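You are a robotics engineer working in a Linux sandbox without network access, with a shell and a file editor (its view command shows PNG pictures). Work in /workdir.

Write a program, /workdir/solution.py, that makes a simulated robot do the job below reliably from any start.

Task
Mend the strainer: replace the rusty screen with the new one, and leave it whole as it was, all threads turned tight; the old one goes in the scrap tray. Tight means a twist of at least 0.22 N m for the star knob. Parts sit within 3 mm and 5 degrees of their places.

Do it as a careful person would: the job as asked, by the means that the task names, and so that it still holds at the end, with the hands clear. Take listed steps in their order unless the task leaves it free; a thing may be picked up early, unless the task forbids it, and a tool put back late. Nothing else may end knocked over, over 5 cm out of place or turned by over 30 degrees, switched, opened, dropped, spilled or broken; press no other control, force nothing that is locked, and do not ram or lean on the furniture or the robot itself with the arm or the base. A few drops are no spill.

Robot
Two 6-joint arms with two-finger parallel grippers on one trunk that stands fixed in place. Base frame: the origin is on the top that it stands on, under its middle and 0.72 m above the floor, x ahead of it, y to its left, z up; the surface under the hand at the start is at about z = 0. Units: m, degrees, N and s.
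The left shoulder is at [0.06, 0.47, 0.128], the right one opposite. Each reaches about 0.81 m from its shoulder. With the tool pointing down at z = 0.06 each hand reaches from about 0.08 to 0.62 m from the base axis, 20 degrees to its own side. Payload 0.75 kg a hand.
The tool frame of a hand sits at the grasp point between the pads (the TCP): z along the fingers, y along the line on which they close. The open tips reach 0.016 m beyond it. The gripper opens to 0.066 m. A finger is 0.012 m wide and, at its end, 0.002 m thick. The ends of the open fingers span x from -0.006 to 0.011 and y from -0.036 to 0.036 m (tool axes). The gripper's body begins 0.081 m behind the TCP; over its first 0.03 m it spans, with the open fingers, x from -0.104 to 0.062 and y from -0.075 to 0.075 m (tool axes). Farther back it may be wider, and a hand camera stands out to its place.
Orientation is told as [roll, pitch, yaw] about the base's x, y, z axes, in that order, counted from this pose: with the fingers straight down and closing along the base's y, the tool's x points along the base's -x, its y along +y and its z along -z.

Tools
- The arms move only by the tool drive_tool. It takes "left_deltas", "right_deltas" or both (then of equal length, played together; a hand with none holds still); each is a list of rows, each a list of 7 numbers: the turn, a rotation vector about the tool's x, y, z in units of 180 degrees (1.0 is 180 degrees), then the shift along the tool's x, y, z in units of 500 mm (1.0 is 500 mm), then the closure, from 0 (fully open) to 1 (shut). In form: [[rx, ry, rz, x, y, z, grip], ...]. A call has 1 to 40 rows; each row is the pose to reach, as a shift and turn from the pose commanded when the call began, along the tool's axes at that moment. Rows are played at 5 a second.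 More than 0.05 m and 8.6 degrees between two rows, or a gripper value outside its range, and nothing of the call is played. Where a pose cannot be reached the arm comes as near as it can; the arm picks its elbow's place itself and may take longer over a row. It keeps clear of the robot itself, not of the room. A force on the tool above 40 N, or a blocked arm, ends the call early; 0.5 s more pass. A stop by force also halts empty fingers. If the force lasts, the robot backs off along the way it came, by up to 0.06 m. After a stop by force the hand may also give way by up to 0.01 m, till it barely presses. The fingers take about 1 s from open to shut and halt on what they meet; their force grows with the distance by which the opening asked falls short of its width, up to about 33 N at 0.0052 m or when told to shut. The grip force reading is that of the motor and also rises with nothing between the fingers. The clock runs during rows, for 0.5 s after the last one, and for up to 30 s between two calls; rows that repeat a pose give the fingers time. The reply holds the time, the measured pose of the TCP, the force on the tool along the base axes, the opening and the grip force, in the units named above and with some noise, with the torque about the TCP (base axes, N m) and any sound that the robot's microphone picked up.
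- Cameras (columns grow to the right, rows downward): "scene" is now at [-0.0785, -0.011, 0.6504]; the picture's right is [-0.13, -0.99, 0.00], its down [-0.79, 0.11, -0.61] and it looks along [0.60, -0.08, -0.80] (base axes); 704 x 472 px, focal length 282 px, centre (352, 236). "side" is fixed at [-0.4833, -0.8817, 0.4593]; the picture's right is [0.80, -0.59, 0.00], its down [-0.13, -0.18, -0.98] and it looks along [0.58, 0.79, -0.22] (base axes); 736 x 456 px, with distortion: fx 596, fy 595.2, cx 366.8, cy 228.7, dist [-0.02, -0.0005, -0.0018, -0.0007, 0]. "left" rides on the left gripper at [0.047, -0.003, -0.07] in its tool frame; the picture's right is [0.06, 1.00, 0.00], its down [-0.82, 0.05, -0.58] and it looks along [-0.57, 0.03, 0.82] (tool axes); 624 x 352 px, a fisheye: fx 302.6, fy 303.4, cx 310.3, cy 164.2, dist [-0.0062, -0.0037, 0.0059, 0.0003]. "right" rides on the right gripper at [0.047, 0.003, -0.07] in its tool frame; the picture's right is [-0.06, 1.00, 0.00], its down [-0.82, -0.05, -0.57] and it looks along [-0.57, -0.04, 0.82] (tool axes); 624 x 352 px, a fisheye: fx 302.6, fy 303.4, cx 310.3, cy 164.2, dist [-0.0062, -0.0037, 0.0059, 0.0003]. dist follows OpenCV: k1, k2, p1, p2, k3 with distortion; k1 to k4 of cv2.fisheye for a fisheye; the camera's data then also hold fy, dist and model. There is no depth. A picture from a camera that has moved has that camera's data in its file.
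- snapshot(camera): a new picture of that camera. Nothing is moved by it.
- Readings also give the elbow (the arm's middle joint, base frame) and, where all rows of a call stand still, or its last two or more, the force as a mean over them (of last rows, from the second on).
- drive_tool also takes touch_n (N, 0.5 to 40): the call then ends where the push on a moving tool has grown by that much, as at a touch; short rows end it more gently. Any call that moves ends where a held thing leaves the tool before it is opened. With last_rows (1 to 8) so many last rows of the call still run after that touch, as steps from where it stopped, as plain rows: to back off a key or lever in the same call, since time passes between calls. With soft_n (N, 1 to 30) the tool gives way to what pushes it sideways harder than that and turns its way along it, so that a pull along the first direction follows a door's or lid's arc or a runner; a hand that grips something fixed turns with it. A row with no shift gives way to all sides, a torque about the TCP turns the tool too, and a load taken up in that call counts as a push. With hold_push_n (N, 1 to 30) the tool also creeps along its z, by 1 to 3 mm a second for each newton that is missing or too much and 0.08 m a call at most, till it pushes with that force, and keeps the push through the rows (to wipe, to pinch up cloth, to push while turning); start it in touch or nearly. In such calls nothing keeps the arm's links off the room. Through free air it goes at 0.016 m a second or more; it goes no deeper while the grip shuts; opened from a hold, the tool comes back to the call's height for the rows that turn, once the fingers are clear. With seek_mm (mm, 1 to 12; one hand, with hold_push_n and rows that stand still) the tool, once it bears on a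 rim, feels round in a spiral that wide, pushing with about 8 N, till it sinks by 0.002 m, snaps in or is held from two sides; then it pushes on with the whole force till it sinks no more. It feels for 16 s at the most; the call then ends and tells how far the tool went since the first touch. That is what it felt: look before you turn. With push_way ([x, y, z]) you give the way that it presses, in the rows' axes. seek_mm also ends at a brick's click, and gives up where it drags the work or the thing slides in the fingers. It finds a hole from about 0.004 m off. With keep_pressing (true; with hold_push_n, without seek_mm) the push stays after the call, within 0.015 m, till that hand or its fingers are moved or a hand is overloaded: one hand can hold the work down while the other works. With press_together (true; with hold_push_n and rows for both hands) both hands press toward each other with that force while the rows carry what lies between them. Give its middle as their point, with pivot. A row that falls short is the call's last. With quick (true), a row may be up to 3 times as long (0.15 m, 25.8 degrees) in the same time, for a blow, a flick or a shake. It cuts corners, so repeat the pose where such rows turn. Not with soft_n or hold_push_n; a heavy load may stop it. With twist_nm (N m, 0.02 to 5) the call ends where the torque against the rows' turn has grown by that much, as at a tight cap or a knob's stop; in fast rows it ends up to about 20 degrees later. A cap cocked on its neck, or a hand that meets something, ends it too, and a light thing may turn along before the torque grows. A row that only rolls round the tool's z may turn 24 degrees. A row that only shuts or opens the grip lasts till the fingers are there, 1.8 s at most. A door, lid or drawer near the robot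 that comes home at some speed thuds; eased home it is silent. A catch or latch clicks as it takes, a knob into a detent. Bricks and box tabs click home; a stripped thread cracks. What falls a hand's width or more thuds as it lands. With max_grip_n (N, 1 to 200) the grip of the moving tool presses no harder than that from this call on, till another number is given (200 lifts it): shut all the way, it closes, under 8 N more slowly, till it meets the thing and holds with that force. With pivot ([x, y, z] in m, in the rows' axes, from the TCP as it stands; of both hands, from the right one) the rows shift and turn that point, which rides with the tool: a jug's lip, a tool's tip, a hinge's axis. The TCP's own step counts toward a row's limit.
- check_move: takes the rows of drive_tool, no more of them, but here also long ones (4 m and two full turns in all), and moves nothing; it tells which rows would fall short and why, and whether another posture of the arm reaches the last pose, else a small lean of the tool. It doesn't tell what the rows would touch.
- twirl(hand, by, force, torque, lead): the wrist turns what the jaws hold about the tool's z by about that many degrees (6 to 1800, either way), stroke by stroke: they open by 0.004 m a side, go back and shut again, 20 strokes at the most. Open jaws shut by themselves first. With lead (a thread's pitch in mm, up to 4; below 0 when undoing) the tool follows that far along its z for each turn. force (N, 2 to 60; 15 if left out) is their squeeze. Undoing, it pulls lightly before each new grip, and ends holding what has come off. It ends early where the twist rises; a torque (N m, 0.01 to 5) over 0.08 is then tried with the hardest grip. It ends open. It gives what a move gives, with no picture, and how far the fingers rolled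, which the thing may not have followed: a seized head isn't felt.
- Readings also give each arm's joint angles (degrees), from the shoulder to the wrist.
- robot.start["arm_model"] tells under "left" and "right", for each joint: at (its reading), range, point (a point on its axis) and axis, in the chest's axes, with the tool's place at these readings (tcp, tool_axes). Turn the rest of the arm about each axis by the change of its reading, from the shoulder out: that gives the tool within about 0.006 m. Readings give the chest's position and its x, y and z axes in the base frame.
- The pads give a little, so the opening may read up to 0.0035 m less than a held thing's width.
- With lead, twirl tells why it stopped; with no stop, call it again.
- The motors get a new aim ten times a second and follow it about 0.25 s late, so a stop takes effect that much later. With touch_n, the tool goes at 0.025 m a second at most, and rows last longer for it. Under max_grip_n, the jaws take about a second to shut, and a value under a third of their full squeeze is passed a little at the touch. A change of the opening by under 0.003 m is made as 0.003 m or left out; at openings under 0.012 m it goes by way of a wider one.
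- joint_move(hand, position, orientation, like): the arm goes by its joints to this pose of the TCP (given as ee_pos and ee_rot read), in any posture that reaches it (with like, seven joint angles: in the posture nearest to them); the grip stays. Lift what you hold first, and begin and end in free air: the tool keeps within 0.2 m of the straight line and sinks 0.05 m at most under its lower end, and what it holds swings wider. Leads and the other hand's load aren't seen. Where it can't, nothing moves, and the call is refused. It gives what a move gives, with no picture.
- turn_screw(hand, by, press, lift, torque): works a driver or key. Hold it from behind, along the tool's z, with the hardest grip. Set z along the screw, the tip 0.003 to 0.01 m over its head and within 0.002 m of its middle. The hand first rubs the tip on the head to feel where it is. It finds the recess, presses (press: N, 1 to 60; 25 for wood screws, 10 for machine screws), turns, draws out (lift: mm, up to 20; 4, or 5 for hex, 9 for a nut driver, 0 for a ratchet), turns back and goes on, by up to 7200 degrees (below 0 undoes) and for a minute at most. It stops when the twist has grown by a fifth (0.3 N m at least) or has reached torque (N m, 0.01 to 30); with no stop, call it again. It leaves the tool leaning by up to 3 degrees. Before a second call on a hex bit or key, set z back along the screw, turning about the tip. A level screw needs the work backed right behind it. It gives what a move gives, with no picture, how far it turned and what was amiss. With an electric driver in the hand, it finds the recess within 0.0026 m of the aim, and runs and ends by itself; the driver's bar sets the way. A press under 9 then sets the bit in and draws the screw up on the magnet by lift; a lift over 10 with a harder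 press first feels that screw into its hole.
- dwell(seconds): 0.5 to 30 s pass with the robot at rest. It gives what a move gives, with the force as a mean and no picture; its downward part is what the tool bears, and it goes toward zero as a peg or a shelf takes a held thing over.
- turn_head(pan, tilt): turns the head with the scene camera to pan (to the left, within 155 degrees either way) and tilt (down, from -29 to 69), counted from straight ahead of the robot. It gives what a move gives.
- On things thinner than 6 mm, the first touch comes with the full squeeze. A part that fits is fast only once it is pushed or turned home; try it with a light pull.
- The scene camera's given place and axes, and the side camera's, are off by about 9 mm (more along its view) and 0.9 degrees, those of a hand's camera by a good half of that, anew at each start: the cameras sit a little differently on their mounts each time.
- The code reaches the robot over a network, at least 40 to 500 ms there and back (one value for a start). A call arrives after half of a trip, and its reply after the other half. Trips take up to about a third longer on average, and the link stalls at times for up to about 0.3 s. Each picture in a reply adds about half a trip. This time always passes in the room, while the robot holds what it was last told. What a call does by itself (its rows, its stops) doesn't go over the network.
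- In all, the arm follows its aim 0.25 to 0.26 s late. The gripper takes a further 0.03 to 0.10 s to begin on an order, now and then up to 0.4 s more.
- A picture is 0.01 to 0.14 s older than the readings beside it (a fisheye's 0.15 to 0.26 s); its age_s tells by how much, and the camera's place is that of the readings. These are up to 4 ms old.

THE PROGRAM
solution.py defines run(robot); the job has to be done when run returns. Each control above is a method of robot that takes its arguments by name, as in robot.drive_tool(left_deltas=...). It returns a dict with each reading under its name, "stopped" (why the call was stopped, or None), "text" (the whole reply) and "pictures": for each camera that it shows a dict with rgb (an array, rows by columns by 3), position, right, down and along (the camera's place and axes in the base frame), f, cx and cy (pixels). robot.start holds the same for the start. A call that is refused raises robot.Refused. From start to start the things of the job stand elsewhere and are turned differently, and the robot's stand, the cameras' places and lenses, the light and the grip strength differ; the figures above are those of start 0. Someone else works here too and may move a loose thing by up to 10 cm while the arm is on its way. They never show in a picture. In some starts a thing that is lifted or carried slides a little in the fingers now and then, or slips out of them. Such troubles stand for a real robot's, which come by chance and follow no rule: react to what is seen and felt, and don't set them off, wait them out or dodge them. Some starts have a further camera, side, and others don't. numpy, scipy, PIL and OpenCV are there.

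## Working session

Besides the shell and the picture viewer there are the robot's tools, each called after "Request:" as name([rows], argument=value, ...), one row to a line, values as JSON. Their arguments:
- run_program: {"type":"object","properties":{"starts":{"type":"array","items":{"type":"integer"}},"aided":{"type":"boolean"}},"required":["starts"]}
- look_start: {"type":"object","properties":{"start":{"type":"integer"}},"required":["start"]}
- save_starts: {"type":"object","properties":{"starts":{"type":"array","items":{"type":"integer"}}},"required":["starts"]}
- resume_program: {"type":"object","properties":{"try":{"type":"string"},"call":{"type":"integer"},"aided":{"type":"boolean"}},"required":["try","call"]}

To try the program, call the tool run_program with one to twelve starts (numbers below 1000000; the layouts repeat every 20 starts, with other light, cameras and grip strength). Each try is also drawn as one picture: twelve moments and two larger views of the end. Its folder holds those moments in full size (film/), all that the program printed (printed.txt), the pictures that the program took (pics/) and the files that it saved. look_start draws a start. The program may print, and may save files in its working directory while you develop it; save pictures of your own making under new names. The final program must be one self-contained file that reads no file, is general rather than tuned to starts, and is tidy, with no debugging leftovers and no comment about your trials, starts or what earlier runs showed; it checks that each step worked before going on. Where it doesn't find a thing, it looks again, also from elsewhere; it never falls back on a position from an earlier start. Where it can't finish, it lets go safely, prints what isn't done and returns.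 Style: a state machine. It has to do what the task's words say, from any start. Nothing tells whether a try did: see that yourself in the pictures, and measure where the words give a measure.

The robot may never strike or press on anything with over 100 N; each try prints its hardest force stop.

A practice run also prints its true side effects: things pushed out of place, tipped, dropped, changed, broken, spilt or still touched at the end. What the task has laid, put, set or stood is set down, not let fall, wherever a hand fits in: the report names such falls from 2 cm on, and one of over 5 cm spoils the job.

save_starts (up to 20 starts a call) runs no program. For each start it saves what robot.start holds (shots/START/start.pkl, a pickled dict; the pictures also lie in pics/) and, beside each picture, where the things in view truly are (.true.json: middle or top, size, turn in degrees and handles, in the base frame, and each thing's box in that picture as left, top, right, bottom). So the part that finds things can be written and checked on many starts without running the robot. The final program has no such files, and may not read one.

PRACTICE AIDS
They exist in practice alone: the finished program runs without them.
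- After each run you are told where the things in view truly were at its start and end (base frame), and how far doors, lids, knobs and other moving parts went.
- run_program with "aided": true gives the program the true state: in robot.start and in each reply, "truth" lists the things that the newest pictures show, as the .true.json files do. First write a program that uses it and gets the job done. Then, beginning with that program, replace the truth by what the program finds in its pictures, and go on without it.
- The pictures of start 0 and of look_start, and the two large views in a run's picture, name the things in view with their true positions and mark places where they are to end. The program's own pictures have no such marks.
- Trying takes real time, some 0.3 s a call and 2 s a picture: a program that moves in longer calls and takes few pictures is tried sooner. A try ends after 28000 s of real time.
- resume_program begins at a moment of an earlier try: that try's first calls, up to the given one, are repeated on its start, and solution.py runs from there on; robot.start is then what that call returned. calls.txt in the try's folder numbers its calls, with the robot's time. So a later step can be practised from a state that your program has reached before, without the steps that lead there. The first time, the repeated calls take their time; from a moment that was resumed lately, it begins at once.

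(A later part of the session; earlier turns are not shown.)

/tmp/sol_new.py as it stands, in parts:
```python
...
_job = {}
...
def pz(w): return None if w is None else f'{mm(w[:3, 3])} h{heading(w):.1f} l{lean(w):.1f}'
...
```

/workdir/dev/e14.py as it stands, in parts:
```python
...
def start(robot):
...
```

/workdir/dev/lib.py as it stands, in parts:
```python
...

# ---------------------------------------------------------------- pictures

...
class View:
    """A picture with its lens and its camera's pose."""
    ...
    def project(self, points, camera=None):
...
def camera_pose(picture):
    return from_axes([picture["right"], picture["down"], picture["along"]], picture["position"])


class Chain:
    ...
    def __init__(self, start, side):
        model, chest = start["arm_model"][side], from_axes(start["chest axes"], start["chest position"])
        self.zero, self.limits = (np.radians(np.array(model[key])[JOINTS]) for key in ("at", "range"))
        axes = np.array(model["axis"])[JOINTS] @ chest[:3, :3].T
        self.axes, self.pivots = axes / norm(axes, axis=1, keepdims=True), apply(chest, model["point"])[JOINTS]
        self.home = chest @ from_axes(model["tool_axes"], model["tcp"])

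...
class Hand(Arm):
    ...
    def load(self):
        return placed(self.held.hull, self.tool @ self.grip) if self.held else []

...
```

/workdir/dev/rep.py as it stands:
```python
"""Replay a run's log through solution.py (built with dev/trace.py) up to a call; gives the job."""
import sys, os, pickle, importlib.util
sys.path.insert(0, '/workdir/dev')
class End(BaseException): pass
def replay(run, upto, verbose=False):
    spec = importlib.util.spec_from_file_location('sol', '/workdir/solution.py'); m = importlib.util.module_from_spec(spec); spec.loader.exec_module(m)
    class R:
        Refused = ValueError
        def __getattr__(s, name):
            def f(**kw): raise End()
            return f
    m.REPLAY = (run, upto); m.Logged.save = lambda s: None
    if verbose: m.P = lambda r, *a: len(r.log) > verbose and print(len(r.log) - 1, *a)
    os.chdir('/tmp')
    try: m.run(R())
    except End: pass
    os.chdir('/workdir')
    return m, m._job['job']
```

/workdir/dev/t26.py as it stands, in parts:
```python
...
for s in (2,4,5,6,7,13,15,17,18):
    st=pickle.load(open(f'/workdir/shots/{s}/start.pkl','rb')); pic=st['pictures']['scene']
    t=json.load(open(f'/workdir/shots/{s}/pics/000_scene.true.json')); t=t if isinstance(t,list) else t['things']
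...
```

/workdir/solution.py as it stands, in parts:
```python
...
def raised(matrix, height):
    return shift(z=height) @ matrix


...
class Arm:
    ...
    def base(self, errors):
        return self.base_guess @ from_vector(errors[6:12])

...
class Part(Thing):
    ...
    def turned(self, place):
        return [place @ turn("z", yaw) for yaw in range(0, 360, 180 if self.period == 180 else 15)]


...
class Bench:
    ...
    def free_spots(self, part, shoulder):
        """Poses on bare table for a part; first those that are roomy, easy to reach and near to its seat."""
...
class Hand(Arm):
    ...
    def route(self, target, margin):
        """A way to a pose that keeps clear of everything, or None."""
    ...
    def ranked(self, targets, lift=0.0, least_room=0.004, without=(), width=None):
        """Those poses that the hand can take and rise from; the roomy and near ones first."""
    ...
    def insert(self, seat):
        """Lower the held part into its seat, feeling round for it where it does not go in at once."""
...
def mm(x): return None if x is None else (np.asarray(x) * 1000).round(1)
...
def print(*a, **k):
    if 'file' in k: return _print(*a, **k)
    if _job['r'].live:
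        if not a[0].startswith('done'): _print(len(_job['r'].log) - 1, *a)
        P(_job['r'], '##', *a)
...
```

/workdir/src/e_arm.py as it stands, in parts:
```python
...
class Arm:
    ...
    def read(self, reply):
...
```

View /workdir/view/a.png

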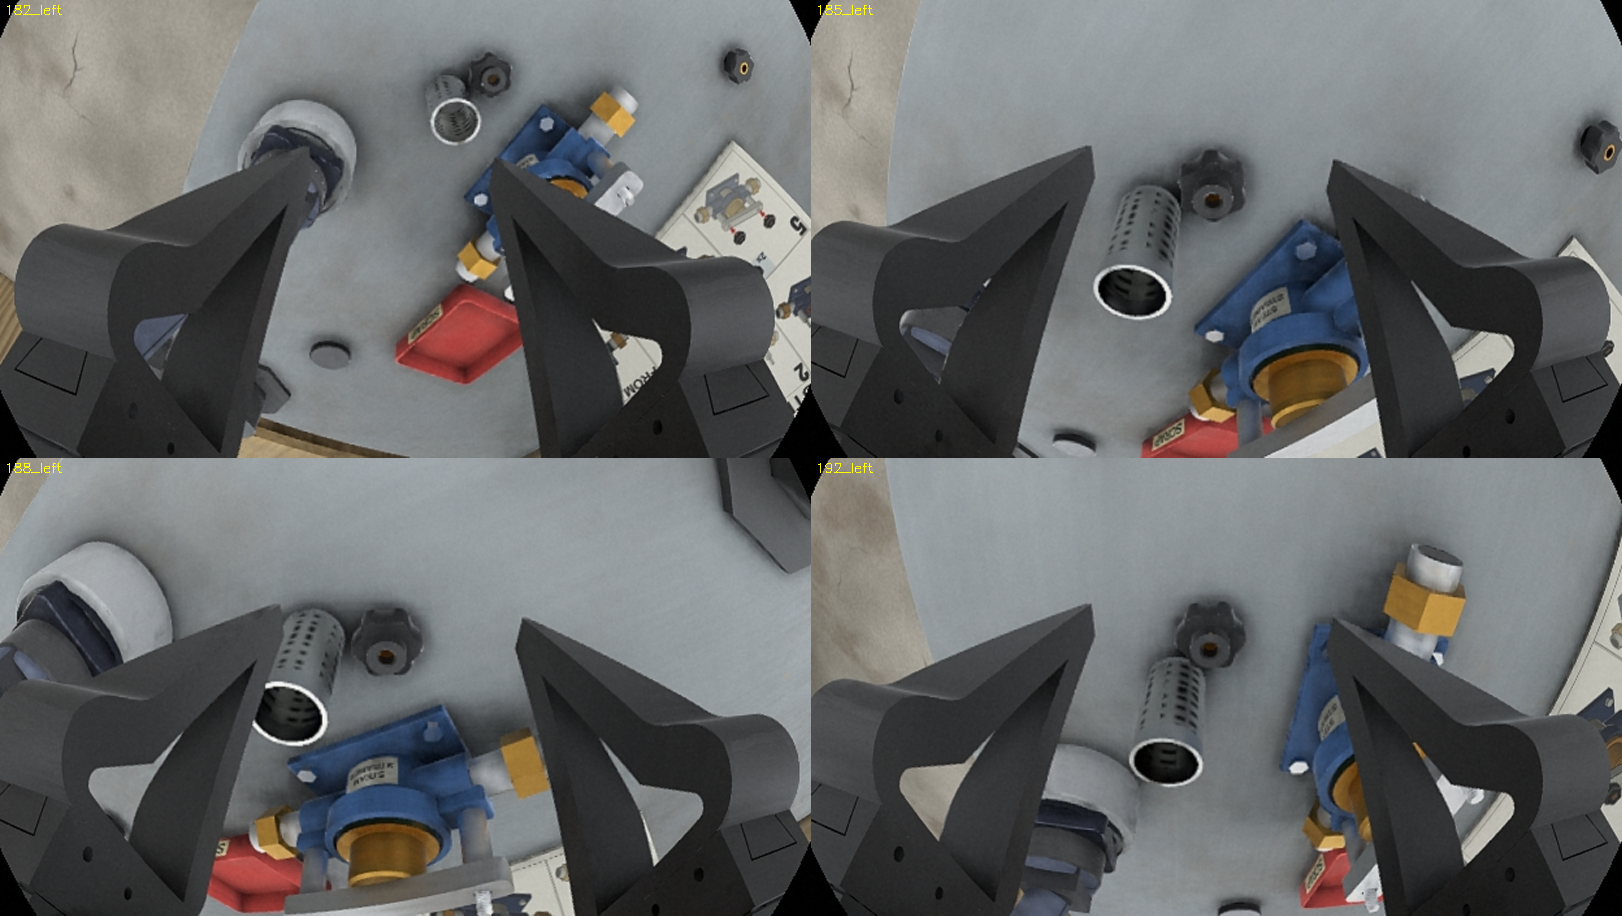

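```bash
cd /workdir
cat runs/020_start6/printed.txt | head; grep -v "twist\|sight" runs/020_start6/trace.txt | tail -32 | cut -c1-170
```

```text
200 trouble: the left hand finds no free way
201 trouble: the left hand finds no free way
202 trouble: the left hand finds no free way
203 trouble: the left hand finds no free way
204 trouble: the left hand finds no free way
205 trouble: the left hand finds no free way
206 trouble: the left hand finds no free way
207 trouble: the left hand finds no free way
207 not done: lift off the cover; scrap the rusty screen; put in the new screen; put on the cover; put on the clamp bar; screw on the left star knob; screw on the right star knob; take the hands away
208 trouble: the left hand finds no free way
100 t210 left go [  8.7  51.  179.9] h150.0 l180.0 off [-0.   1.1 -2.3] w 0.0659
101 t210 sweep [-248.   82.]
103 t213 left go [  0.   56.  159.9] h150.0 l180.0 off [ 0.8 -0.8  0.1] w 0.051
106 t217 settle 1 [0.2 0.4 0.4]
107 t219 sink [ 0.2 -0.3 -0.1] F [0.7, -0.9, 4.1]
161 t319 tug True [ -0.1  56.3 138.6] h29.7 l179.5
170 t333 tug False [  2.   57.  147.2] h29.4 l179.2
171 t335 lift left star knob grip [ 2.3 -0.2 23.5] h90.1 l179.2 w 0.031
172 t339 left go [ 21.8 198.8  38.5] h-29.9 l179.2 off [2.4 1.6 0.1] w 0.031
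176 t345 confirm left star knob [ 22.  197.2  -0.4] h-120.0 l0.0 0.71 (34, 1.0) [[23, 196, 12, 89.0, 0], [240, -257, 12, 104.0, 0]]
176 t345 ## done: unscrew the left star knob
178 t350 left go [  0.    0.  137.2] h-90.0 l180.0 off [ 0.8  1.6 -4. ] w 0.045
183 t359 settle 3 [ 0.1  0.3 -0.3]
184 t360 sink [-0.1 -0.3  1.4] F [0.4, -1.8, 4.0]
186 t365 lift clamp bar grip [ 0.5 -0.1 20.3] h-90.1 l179.8 w 0.0246
187 t369 left go [-79.9 179.4  35.3] h-90.1 l179.8 off [1.1 1.  2.2] w 0.0246
191 t374 confirm clamp bar [-77.5 180.7   1. ] h0.2 l0.1 0.59 (139, 0.98) [[-78, 179, 7, -90.0, 0]]
191 t374 ## done: lift off the clamp bar
193 t380 left go [  0.   0. 123.] h-75.0 l180.0 off [ 1.  -2.2 -1. ] w 0.0658
197 t387 settle 2 [-0.3 -0.7 -0.6]
198 t389 sink [-0.4 -1.2  0.3] F [1.0, -1.9, 4.4]
200 t393 lift cover grip [ 0.1  0.4 32.7] h-75.2 l179.7 w 0.0459
200 t393 ## trouble: the left hand finds no free way
201 t394 ## trouble: the left hand finds no free way
202 t396 ## trouble: the left hand finds no free way
203 t397 ## trouble: the left hand finds no free way
204 t399 ## trouble: the left hand finds no free way
205 t400 ## trouble: the left hand finds no free way
206 t401 ## trouble: the left hand finds no free way
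207 t403 ## trouble: the left hand finds no free way
207 t403 ## not done: lift off the cover; scrap the rusty screen; put in the new screen; put on the cover; put on the clamp bar; screw on the left star knob; screw on the
208 t404 ## trouble: the left hand finds no free way
```

View /workdir/runs/020_start6/film.png

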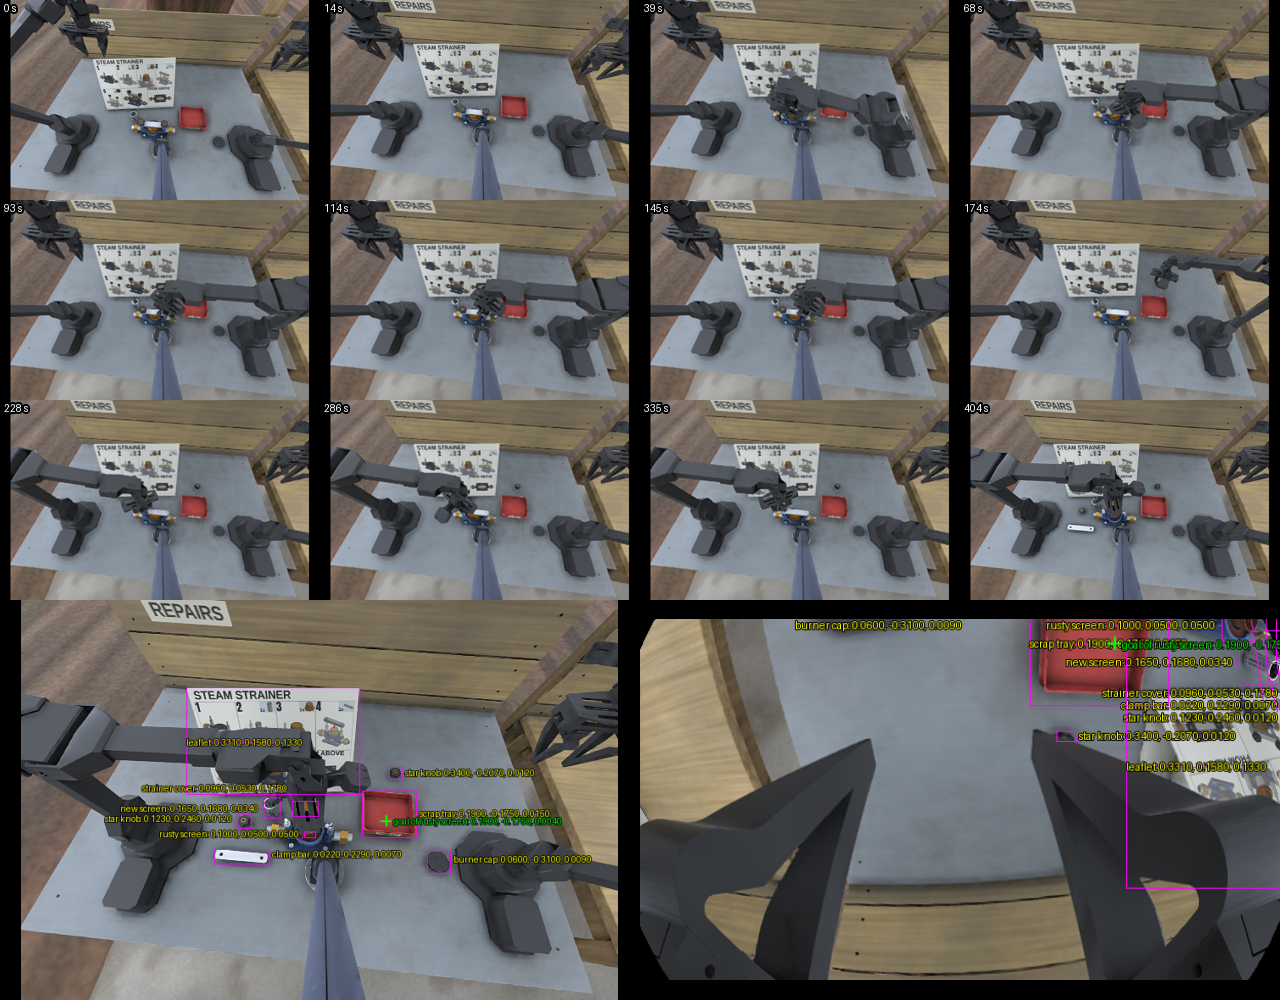

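```bash
cd /workdir; cmp solution.py runs/020_start6/solution.py; cat > /tmp/t.py <<'E'
import sys,time; sys.path.insert(0,'/workdir/dev')
from rep import *
m,job=replay('020_start6',200)
np=m.np
b=job.bench; h=job.hands[0]; part=h.held
print(part.name, m.mm(b.base[:3,3]))
for hand in job.hands:
    t=time.time(); sp=b.free_spots(part,hand.shoulder); print(hand.side,len(sp),time.time()-t,[m.mm(s[:2,3]).tolist() for s in sp[:12]])
sp=b.free_spots(part,h.shoulder)
for s in sp[:40]:
    r=h.ranked([w@m.inv(h.grip) for w in part.turned(s)],0.07,0.012,(),part.width+.02)
    print(m.mm(s[:2,3]),len(r), r and h.route(m.raised(r[0],.015),.01) is not None)
E
python3 /tmp/t.py
```

```text
200 trouble: the left hand finds no free way
calls 201 clock 393.2 real 20 cpu 21
cover [-121.   -55.2   -0. ]
left 0 0.16513752937316895 []
right 17 0.14560747146606445 [[-80.0, -200.0], [-80.0, -220.0], [-80.0, -240.0], [-80.0, -260.0], [340.0, -240.0], [-60.0, -180.0], [-80.0, -180.0], [340.0, -220.0], [240.0, -340.0], [320.0, -240.0], [340.0, -200.0], [320.0, -220.0]]
```

```bash
cd /workdir; cat > /tmp/t.py <<'E'
import sys; sys.path.insert(0,'/workdir/dev')
from lib import *
ims=[]
for s in range(20):
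    st=pickle.load(open(f'/workdir/shots/{s}/start.pkl','rb')); p=st['pictures']['scene']
    v=View(p,camera_pose(p))
    xs=np.arange(0.8,-0.3,-0.004); ys=np.arange(0.8,-0.8,-0.004)
    P=np.stack([*np.meshgrid(xs,ys,indexing='ij'),np.zeros((len(xs),len(ys)))],-1)
    px=v.project(P).astype(np.float32)
    im=cv2.remap(v.rgb[...,::-1],px[...,0],px[...,1],cv2.INTER_LINEAR).copy()
    for x in (0.6,0.5,0,-0.1): r=int((0.8-x)/0.004); im[r,::3]=(0,255,0)
    for y in (0.5,-0.5): c=int((0.8-y)/0.004); im[::3,c]=(0,255,0)
    cv2.putText(im,str(s),(5,20),0,0.7,(0,255,255),2); ims.append(im)
cv2.imwrite('/workdir/view/a.png',np.vstack([np.hstack(ims[i:i+4]) for i in range(0,20,4)]))
print(st['arm_model']['left']['range'])
E
python3 /tmp/t.py
```

```text
[[-175.0, 175.0], [-104.0, 70.0], [0.0, 0.0], [2.0, 178.0], [-175.0, 175.0], [-105.0, 126.0], [-175.0, 175.0]]
```

View /workdir/view/a.png

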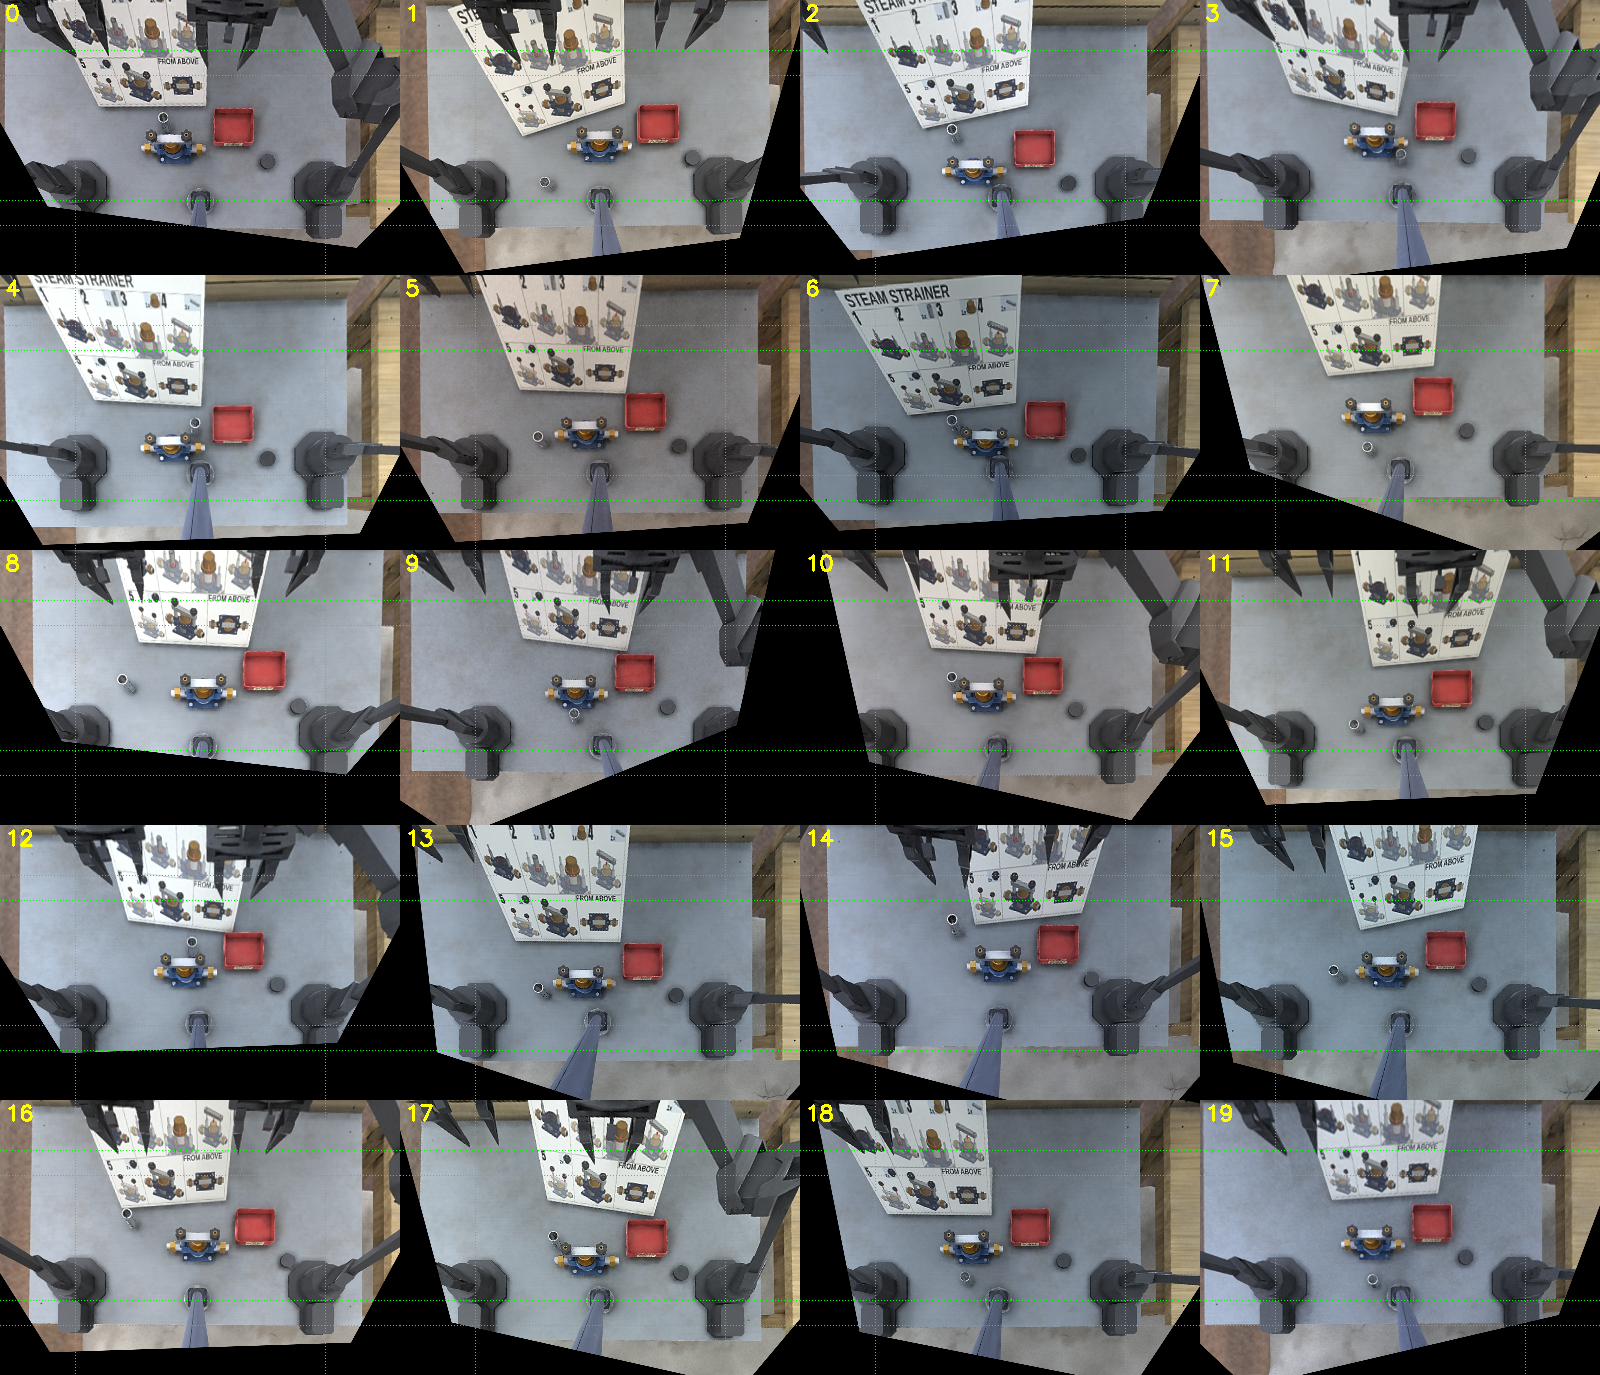

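```bash
cd /workdir; cat > /tmp/t.py <<'E'
import sys,time; sys.path.insert(0,'/workdir/dev')
from rep import *
for run,upto in (('020_start6',200),('020_start7',140),('020_start0',30),('020_start9',30),('020_start16',30)):
    m,job=replay(run,upto)
    print(run,'true',-m._job['c'],'head',m.pz(job.bench.base),[m.pz(h.base(h.errors)) for h in job.hands if h.sightings])
E
python3 /tmp/t.py 2>&1 | grep -v "trouble\|calls"; python3 - <<'E'
import pickle,glob,numpy as np
J=[]
for r in ('020_start0','020_start2','020_start4','020_start9','020_start15','020_start16'):
    for n,k,o in pickle.load(open(f'/workdir/runs/{r}/log.pkl','rb')):
        if n=='drive_tool': J+= [o['left_joint angles'],o['right_joint angles']]
J=np.array(J); print(J.min(0),J.max(0))
E
```

```text
020_start6 true [-0.1  -0.05 -0.  ] head [-121.   -55.2   -0. ] h0.6 l0.0 ['[-103.9  -54.    -0.8] h-0.9 l0.3', '[-110.1  -50.8   -0.7] h-0.1 l0.1']
020_start7 true [-0.2 -0.1 -0. ] head [-212.1 -104.1    0. ] h0.2 l0.0 ['[-203.8  -98.5    0.6] h-0.2 l0.1', '[-196.6 -100.    -1. ] h-0.1 l0.1']
020_start0 true [-0.2 -0.1 -0. ] head [-194.3  -98.1   -0. ] h0.3 l0.0 ['[-200.9 -101.2    5.9] h0.7 l0.2']
020_start9 true [-0.2 -0.1 -0. ] head [-206.2  -90.2    0. ] h0.4 l0.0 ['[-192.5  -99.6   -0.9] h-0.6 l0.2']
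020_start16 true [-0.2 -0.  -0. ] head [-197.9  -12.8    0. ] h0.8 l0.0 ['[-209.8    0.5    0.4] h0.2 l0.1']
[ -18.4  -43.2    0.    12.6   -7.9   41.3 -170.7] [103.   48.2   0.  151.3  10.6 121.5 168.7]
```

```bash
cd /workdir; for r in 0 2 4 5 9 15 16 17 18 19; do python3 - $r <<'E'
import sys,re
L=open(f'/workdir/runs/020_start{sys.argv[1]}/trace.txt').read().split('\n')
i=[k for k,l in enumerate(L) if 'done: put on the clamp' in l][0]
out=[]
for l in L[i:]:
    if ' twist ' in l:
        p=l.split(); out.append(p[3]+('S' if 'stopped' in l else '')+'@'+p[5].split('.')[0])
    if '## done' in l: print(sys.argv[1],' '.join(out)); out=[]
E
done | grep @ | cut -c1-330
```

```text
0 0.0@162 0.05@162 0.06@162 0.06@162 0.0@162 0.05@164 -0.23S@38 0.19@38 0.24@35 0.3@33 0.36@31 0.35@28 0.49@26 0.54@24
0 0.08@156 0.04@156 0.03@156 0.03@156 0.05@156 -0.18S@177 0.14@176 0.15@174 0.26@171 0.19@169 0.25@167 0.26@164 0.28@162 0.35@160 0.4@157 0.48@155 0.43@152 0.48@150 0.48@148
2 0.04@144 0.11@144 0.04@144 0.05@145 0.03@144 0.02@146 -0.19S@21 0.21@20 0.18@18 0.3@16 0.3@13 0.35@11 0.42@9 0.55@7
2 0.06@143 0.06@146 0.05@143 0.02@142 0.03@143 -0.2S@165 0.15@164 0.13@162 0.18@160 0.27@158 0.3@155 0.28@153 0.36@150 0.37@148 0.38@145 0.4@143 0.44@141 0.47@139 0.46@136 0.47@133 0.49@131
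4 0.05@144 0.06@144 0.05@145 0.04@144 0.01@145 0.05@143 -0.23S@22 0.21@21 0.26@19 0.33@17 0.36@14 0.48@12 0.48@10
4 0.04@142 0.04@142 0.05@142 0.05@142 0.07@142 -0.15S@170 0.15@169 0.14@166 0.14@164 0.18@162 0.26@160 0.27@157 0.3@155 0.33@152 0.33@150 0.38@147 0.38@145 0.4@142 0.41@140 0.46@137 0.43@135 0.46@133 -0.37S@73 0.2@73 0.4@71 0.51@69 0.51@67
5 0.07@148 0.07@148 0.01@148 0.01@148 0.03@148 0.07@148 -0.24S@25 0.17@25 0.23@22 0.33@20 0.35@18 0.35@15 0.46@13 0.52@11
5 0.06@-55 0.02@-55 0.0@-56 0.01@-55 0.09@-55 -0.21S@-32 0.15@-33 0.14@-35 0.18@-37 0.25@-39 0.28@-42 0.28@-44 0.35@-47 0.35@-49 0.35@-52 0.39@-54 0.45@-57 0.42@-59 0.4@-62 0.44@-64 0.49@-66
9 0.04@155 0.07@155 0.03@155 0.06@155 0.03@155 0.07@152 -0.24S@33 0.22@33 0.27@30 0.24@28 0.35@26 0.37@24 0.43@21 0.48@19 0.57@17
9 0.04@149 0.06@147 0.02@147 0.02@147 0.06@147 -0.25S@174 0.19@173 0.18@171 0.24@168 0.2@166 0.28@164 0.33@161 0.31@159 0.38@156 0.38@154 0.4@151 0.42@149 0.41@147 0.49@144 0.49@142
15 0.05@156 0.06@156 0.08@156 0.05@156 0.01@156 0.04@156 -0.3S@31 0.23@31 0.32@29 0.31@27 0.44@25 0.39@22 0.54@20 0.61@18
15 0.03@-57 0.06@-57 0.08@-57 0.05@-57 0.05@-57 -0.16S@-26 0.15@-27 0.17@-30 0.17@-32 0.17@-35 0.19@-37 0.19@-40 0.23@-42 0.27@-44 0.32@-47 0.38@-49 0.37@-51 0.42@-53 0.4@-56 0.43@-58 0.5@-61 0.46@-64
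16 0.08@153 0.05@152 0.04@152 0.07@153 0.06@153 0.04@153 -0.14S@36 0.11@35 0.2@33 0.28@31 0.26@28 0.27@26 0.32@24 0.43@21 0.35@19 0.51@16 0.44@14 0.6@12
16 0.0@-63 0.07@-64 0.03@-63 0.07@-63 0.07@-63 -0.2S@-36 0.15@-37 0.19@-39 0.15@-42 0.19@-44 0.17@-46 0.29@-48 0.33@-51 0.36@-54 0.37@-56 0.46@-58 0.43@-61 0.46@-63 0.44@-65 0.43@-68 0.49@-70 0.48@-73 -0.43S@-132 0.2@-132 0.52@-133 0.55@-135
17 0.03@152 0.06@155 0.02@155 0.03@152 0.04@152 0.03@152 -0.2S@35 0.1@34 0.21@31 0.2@29 0.22@27 0.32@25 0.36@22 0.41@20 0.47@18 0.55@16
17 0.03@-56 0.04@-54 0.04@-54 0.02@-54 0.04@-55 -0.23S@-35 0.11@-35 0.18@-38 0.22@-40 0.23@-42 0.26@-45 0.22@-47 0.4@-49 0.37@-52 0.43@-54 0.38@-57 0.46@-59 0.46@-62
18 0.1@158 0.03@158 0.02@158 0.11@158 0.09@159 0.03@158 -0.19S@37 0.2@36 0.24@34 0.28@32 0.33@29 0.34@27 0.53@25 0.49@22
18 0.06@152 0.08@153 0.07@152 0.04@153 0.03@152 -0.14S@178 0.13@177 0.18@174 0.17@172 0.18@169 0.19@167 0.24@164 0.23@162 0.25@159 0.34@157 0.37@155 0.4@153 0.43@150 0.45@148 0.47@146 0.49@143 0.46@140 -0.39S@81 0.16@81 0.45@80 0.53@78
19 0.08@158 0.05@160 0.09@159 0.09@159 0.06@159 0.02@158 -0.19S@36 0.25@35 0.25@33 0.36@31 0.37@28 0.49@26 0.49@24 0.57@22
19 0.07@153 0.04@153 0.0@152 0.06@153 0.02@152 -0.22S@177 0.13@176 0.16@174 0.21@171 0.21@169 0.23@166 0.23@164 0.24@162 0.23@159 0.27@157 0.4@154 0.4@152 0.42@150 0.49@147 0.49@145
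```

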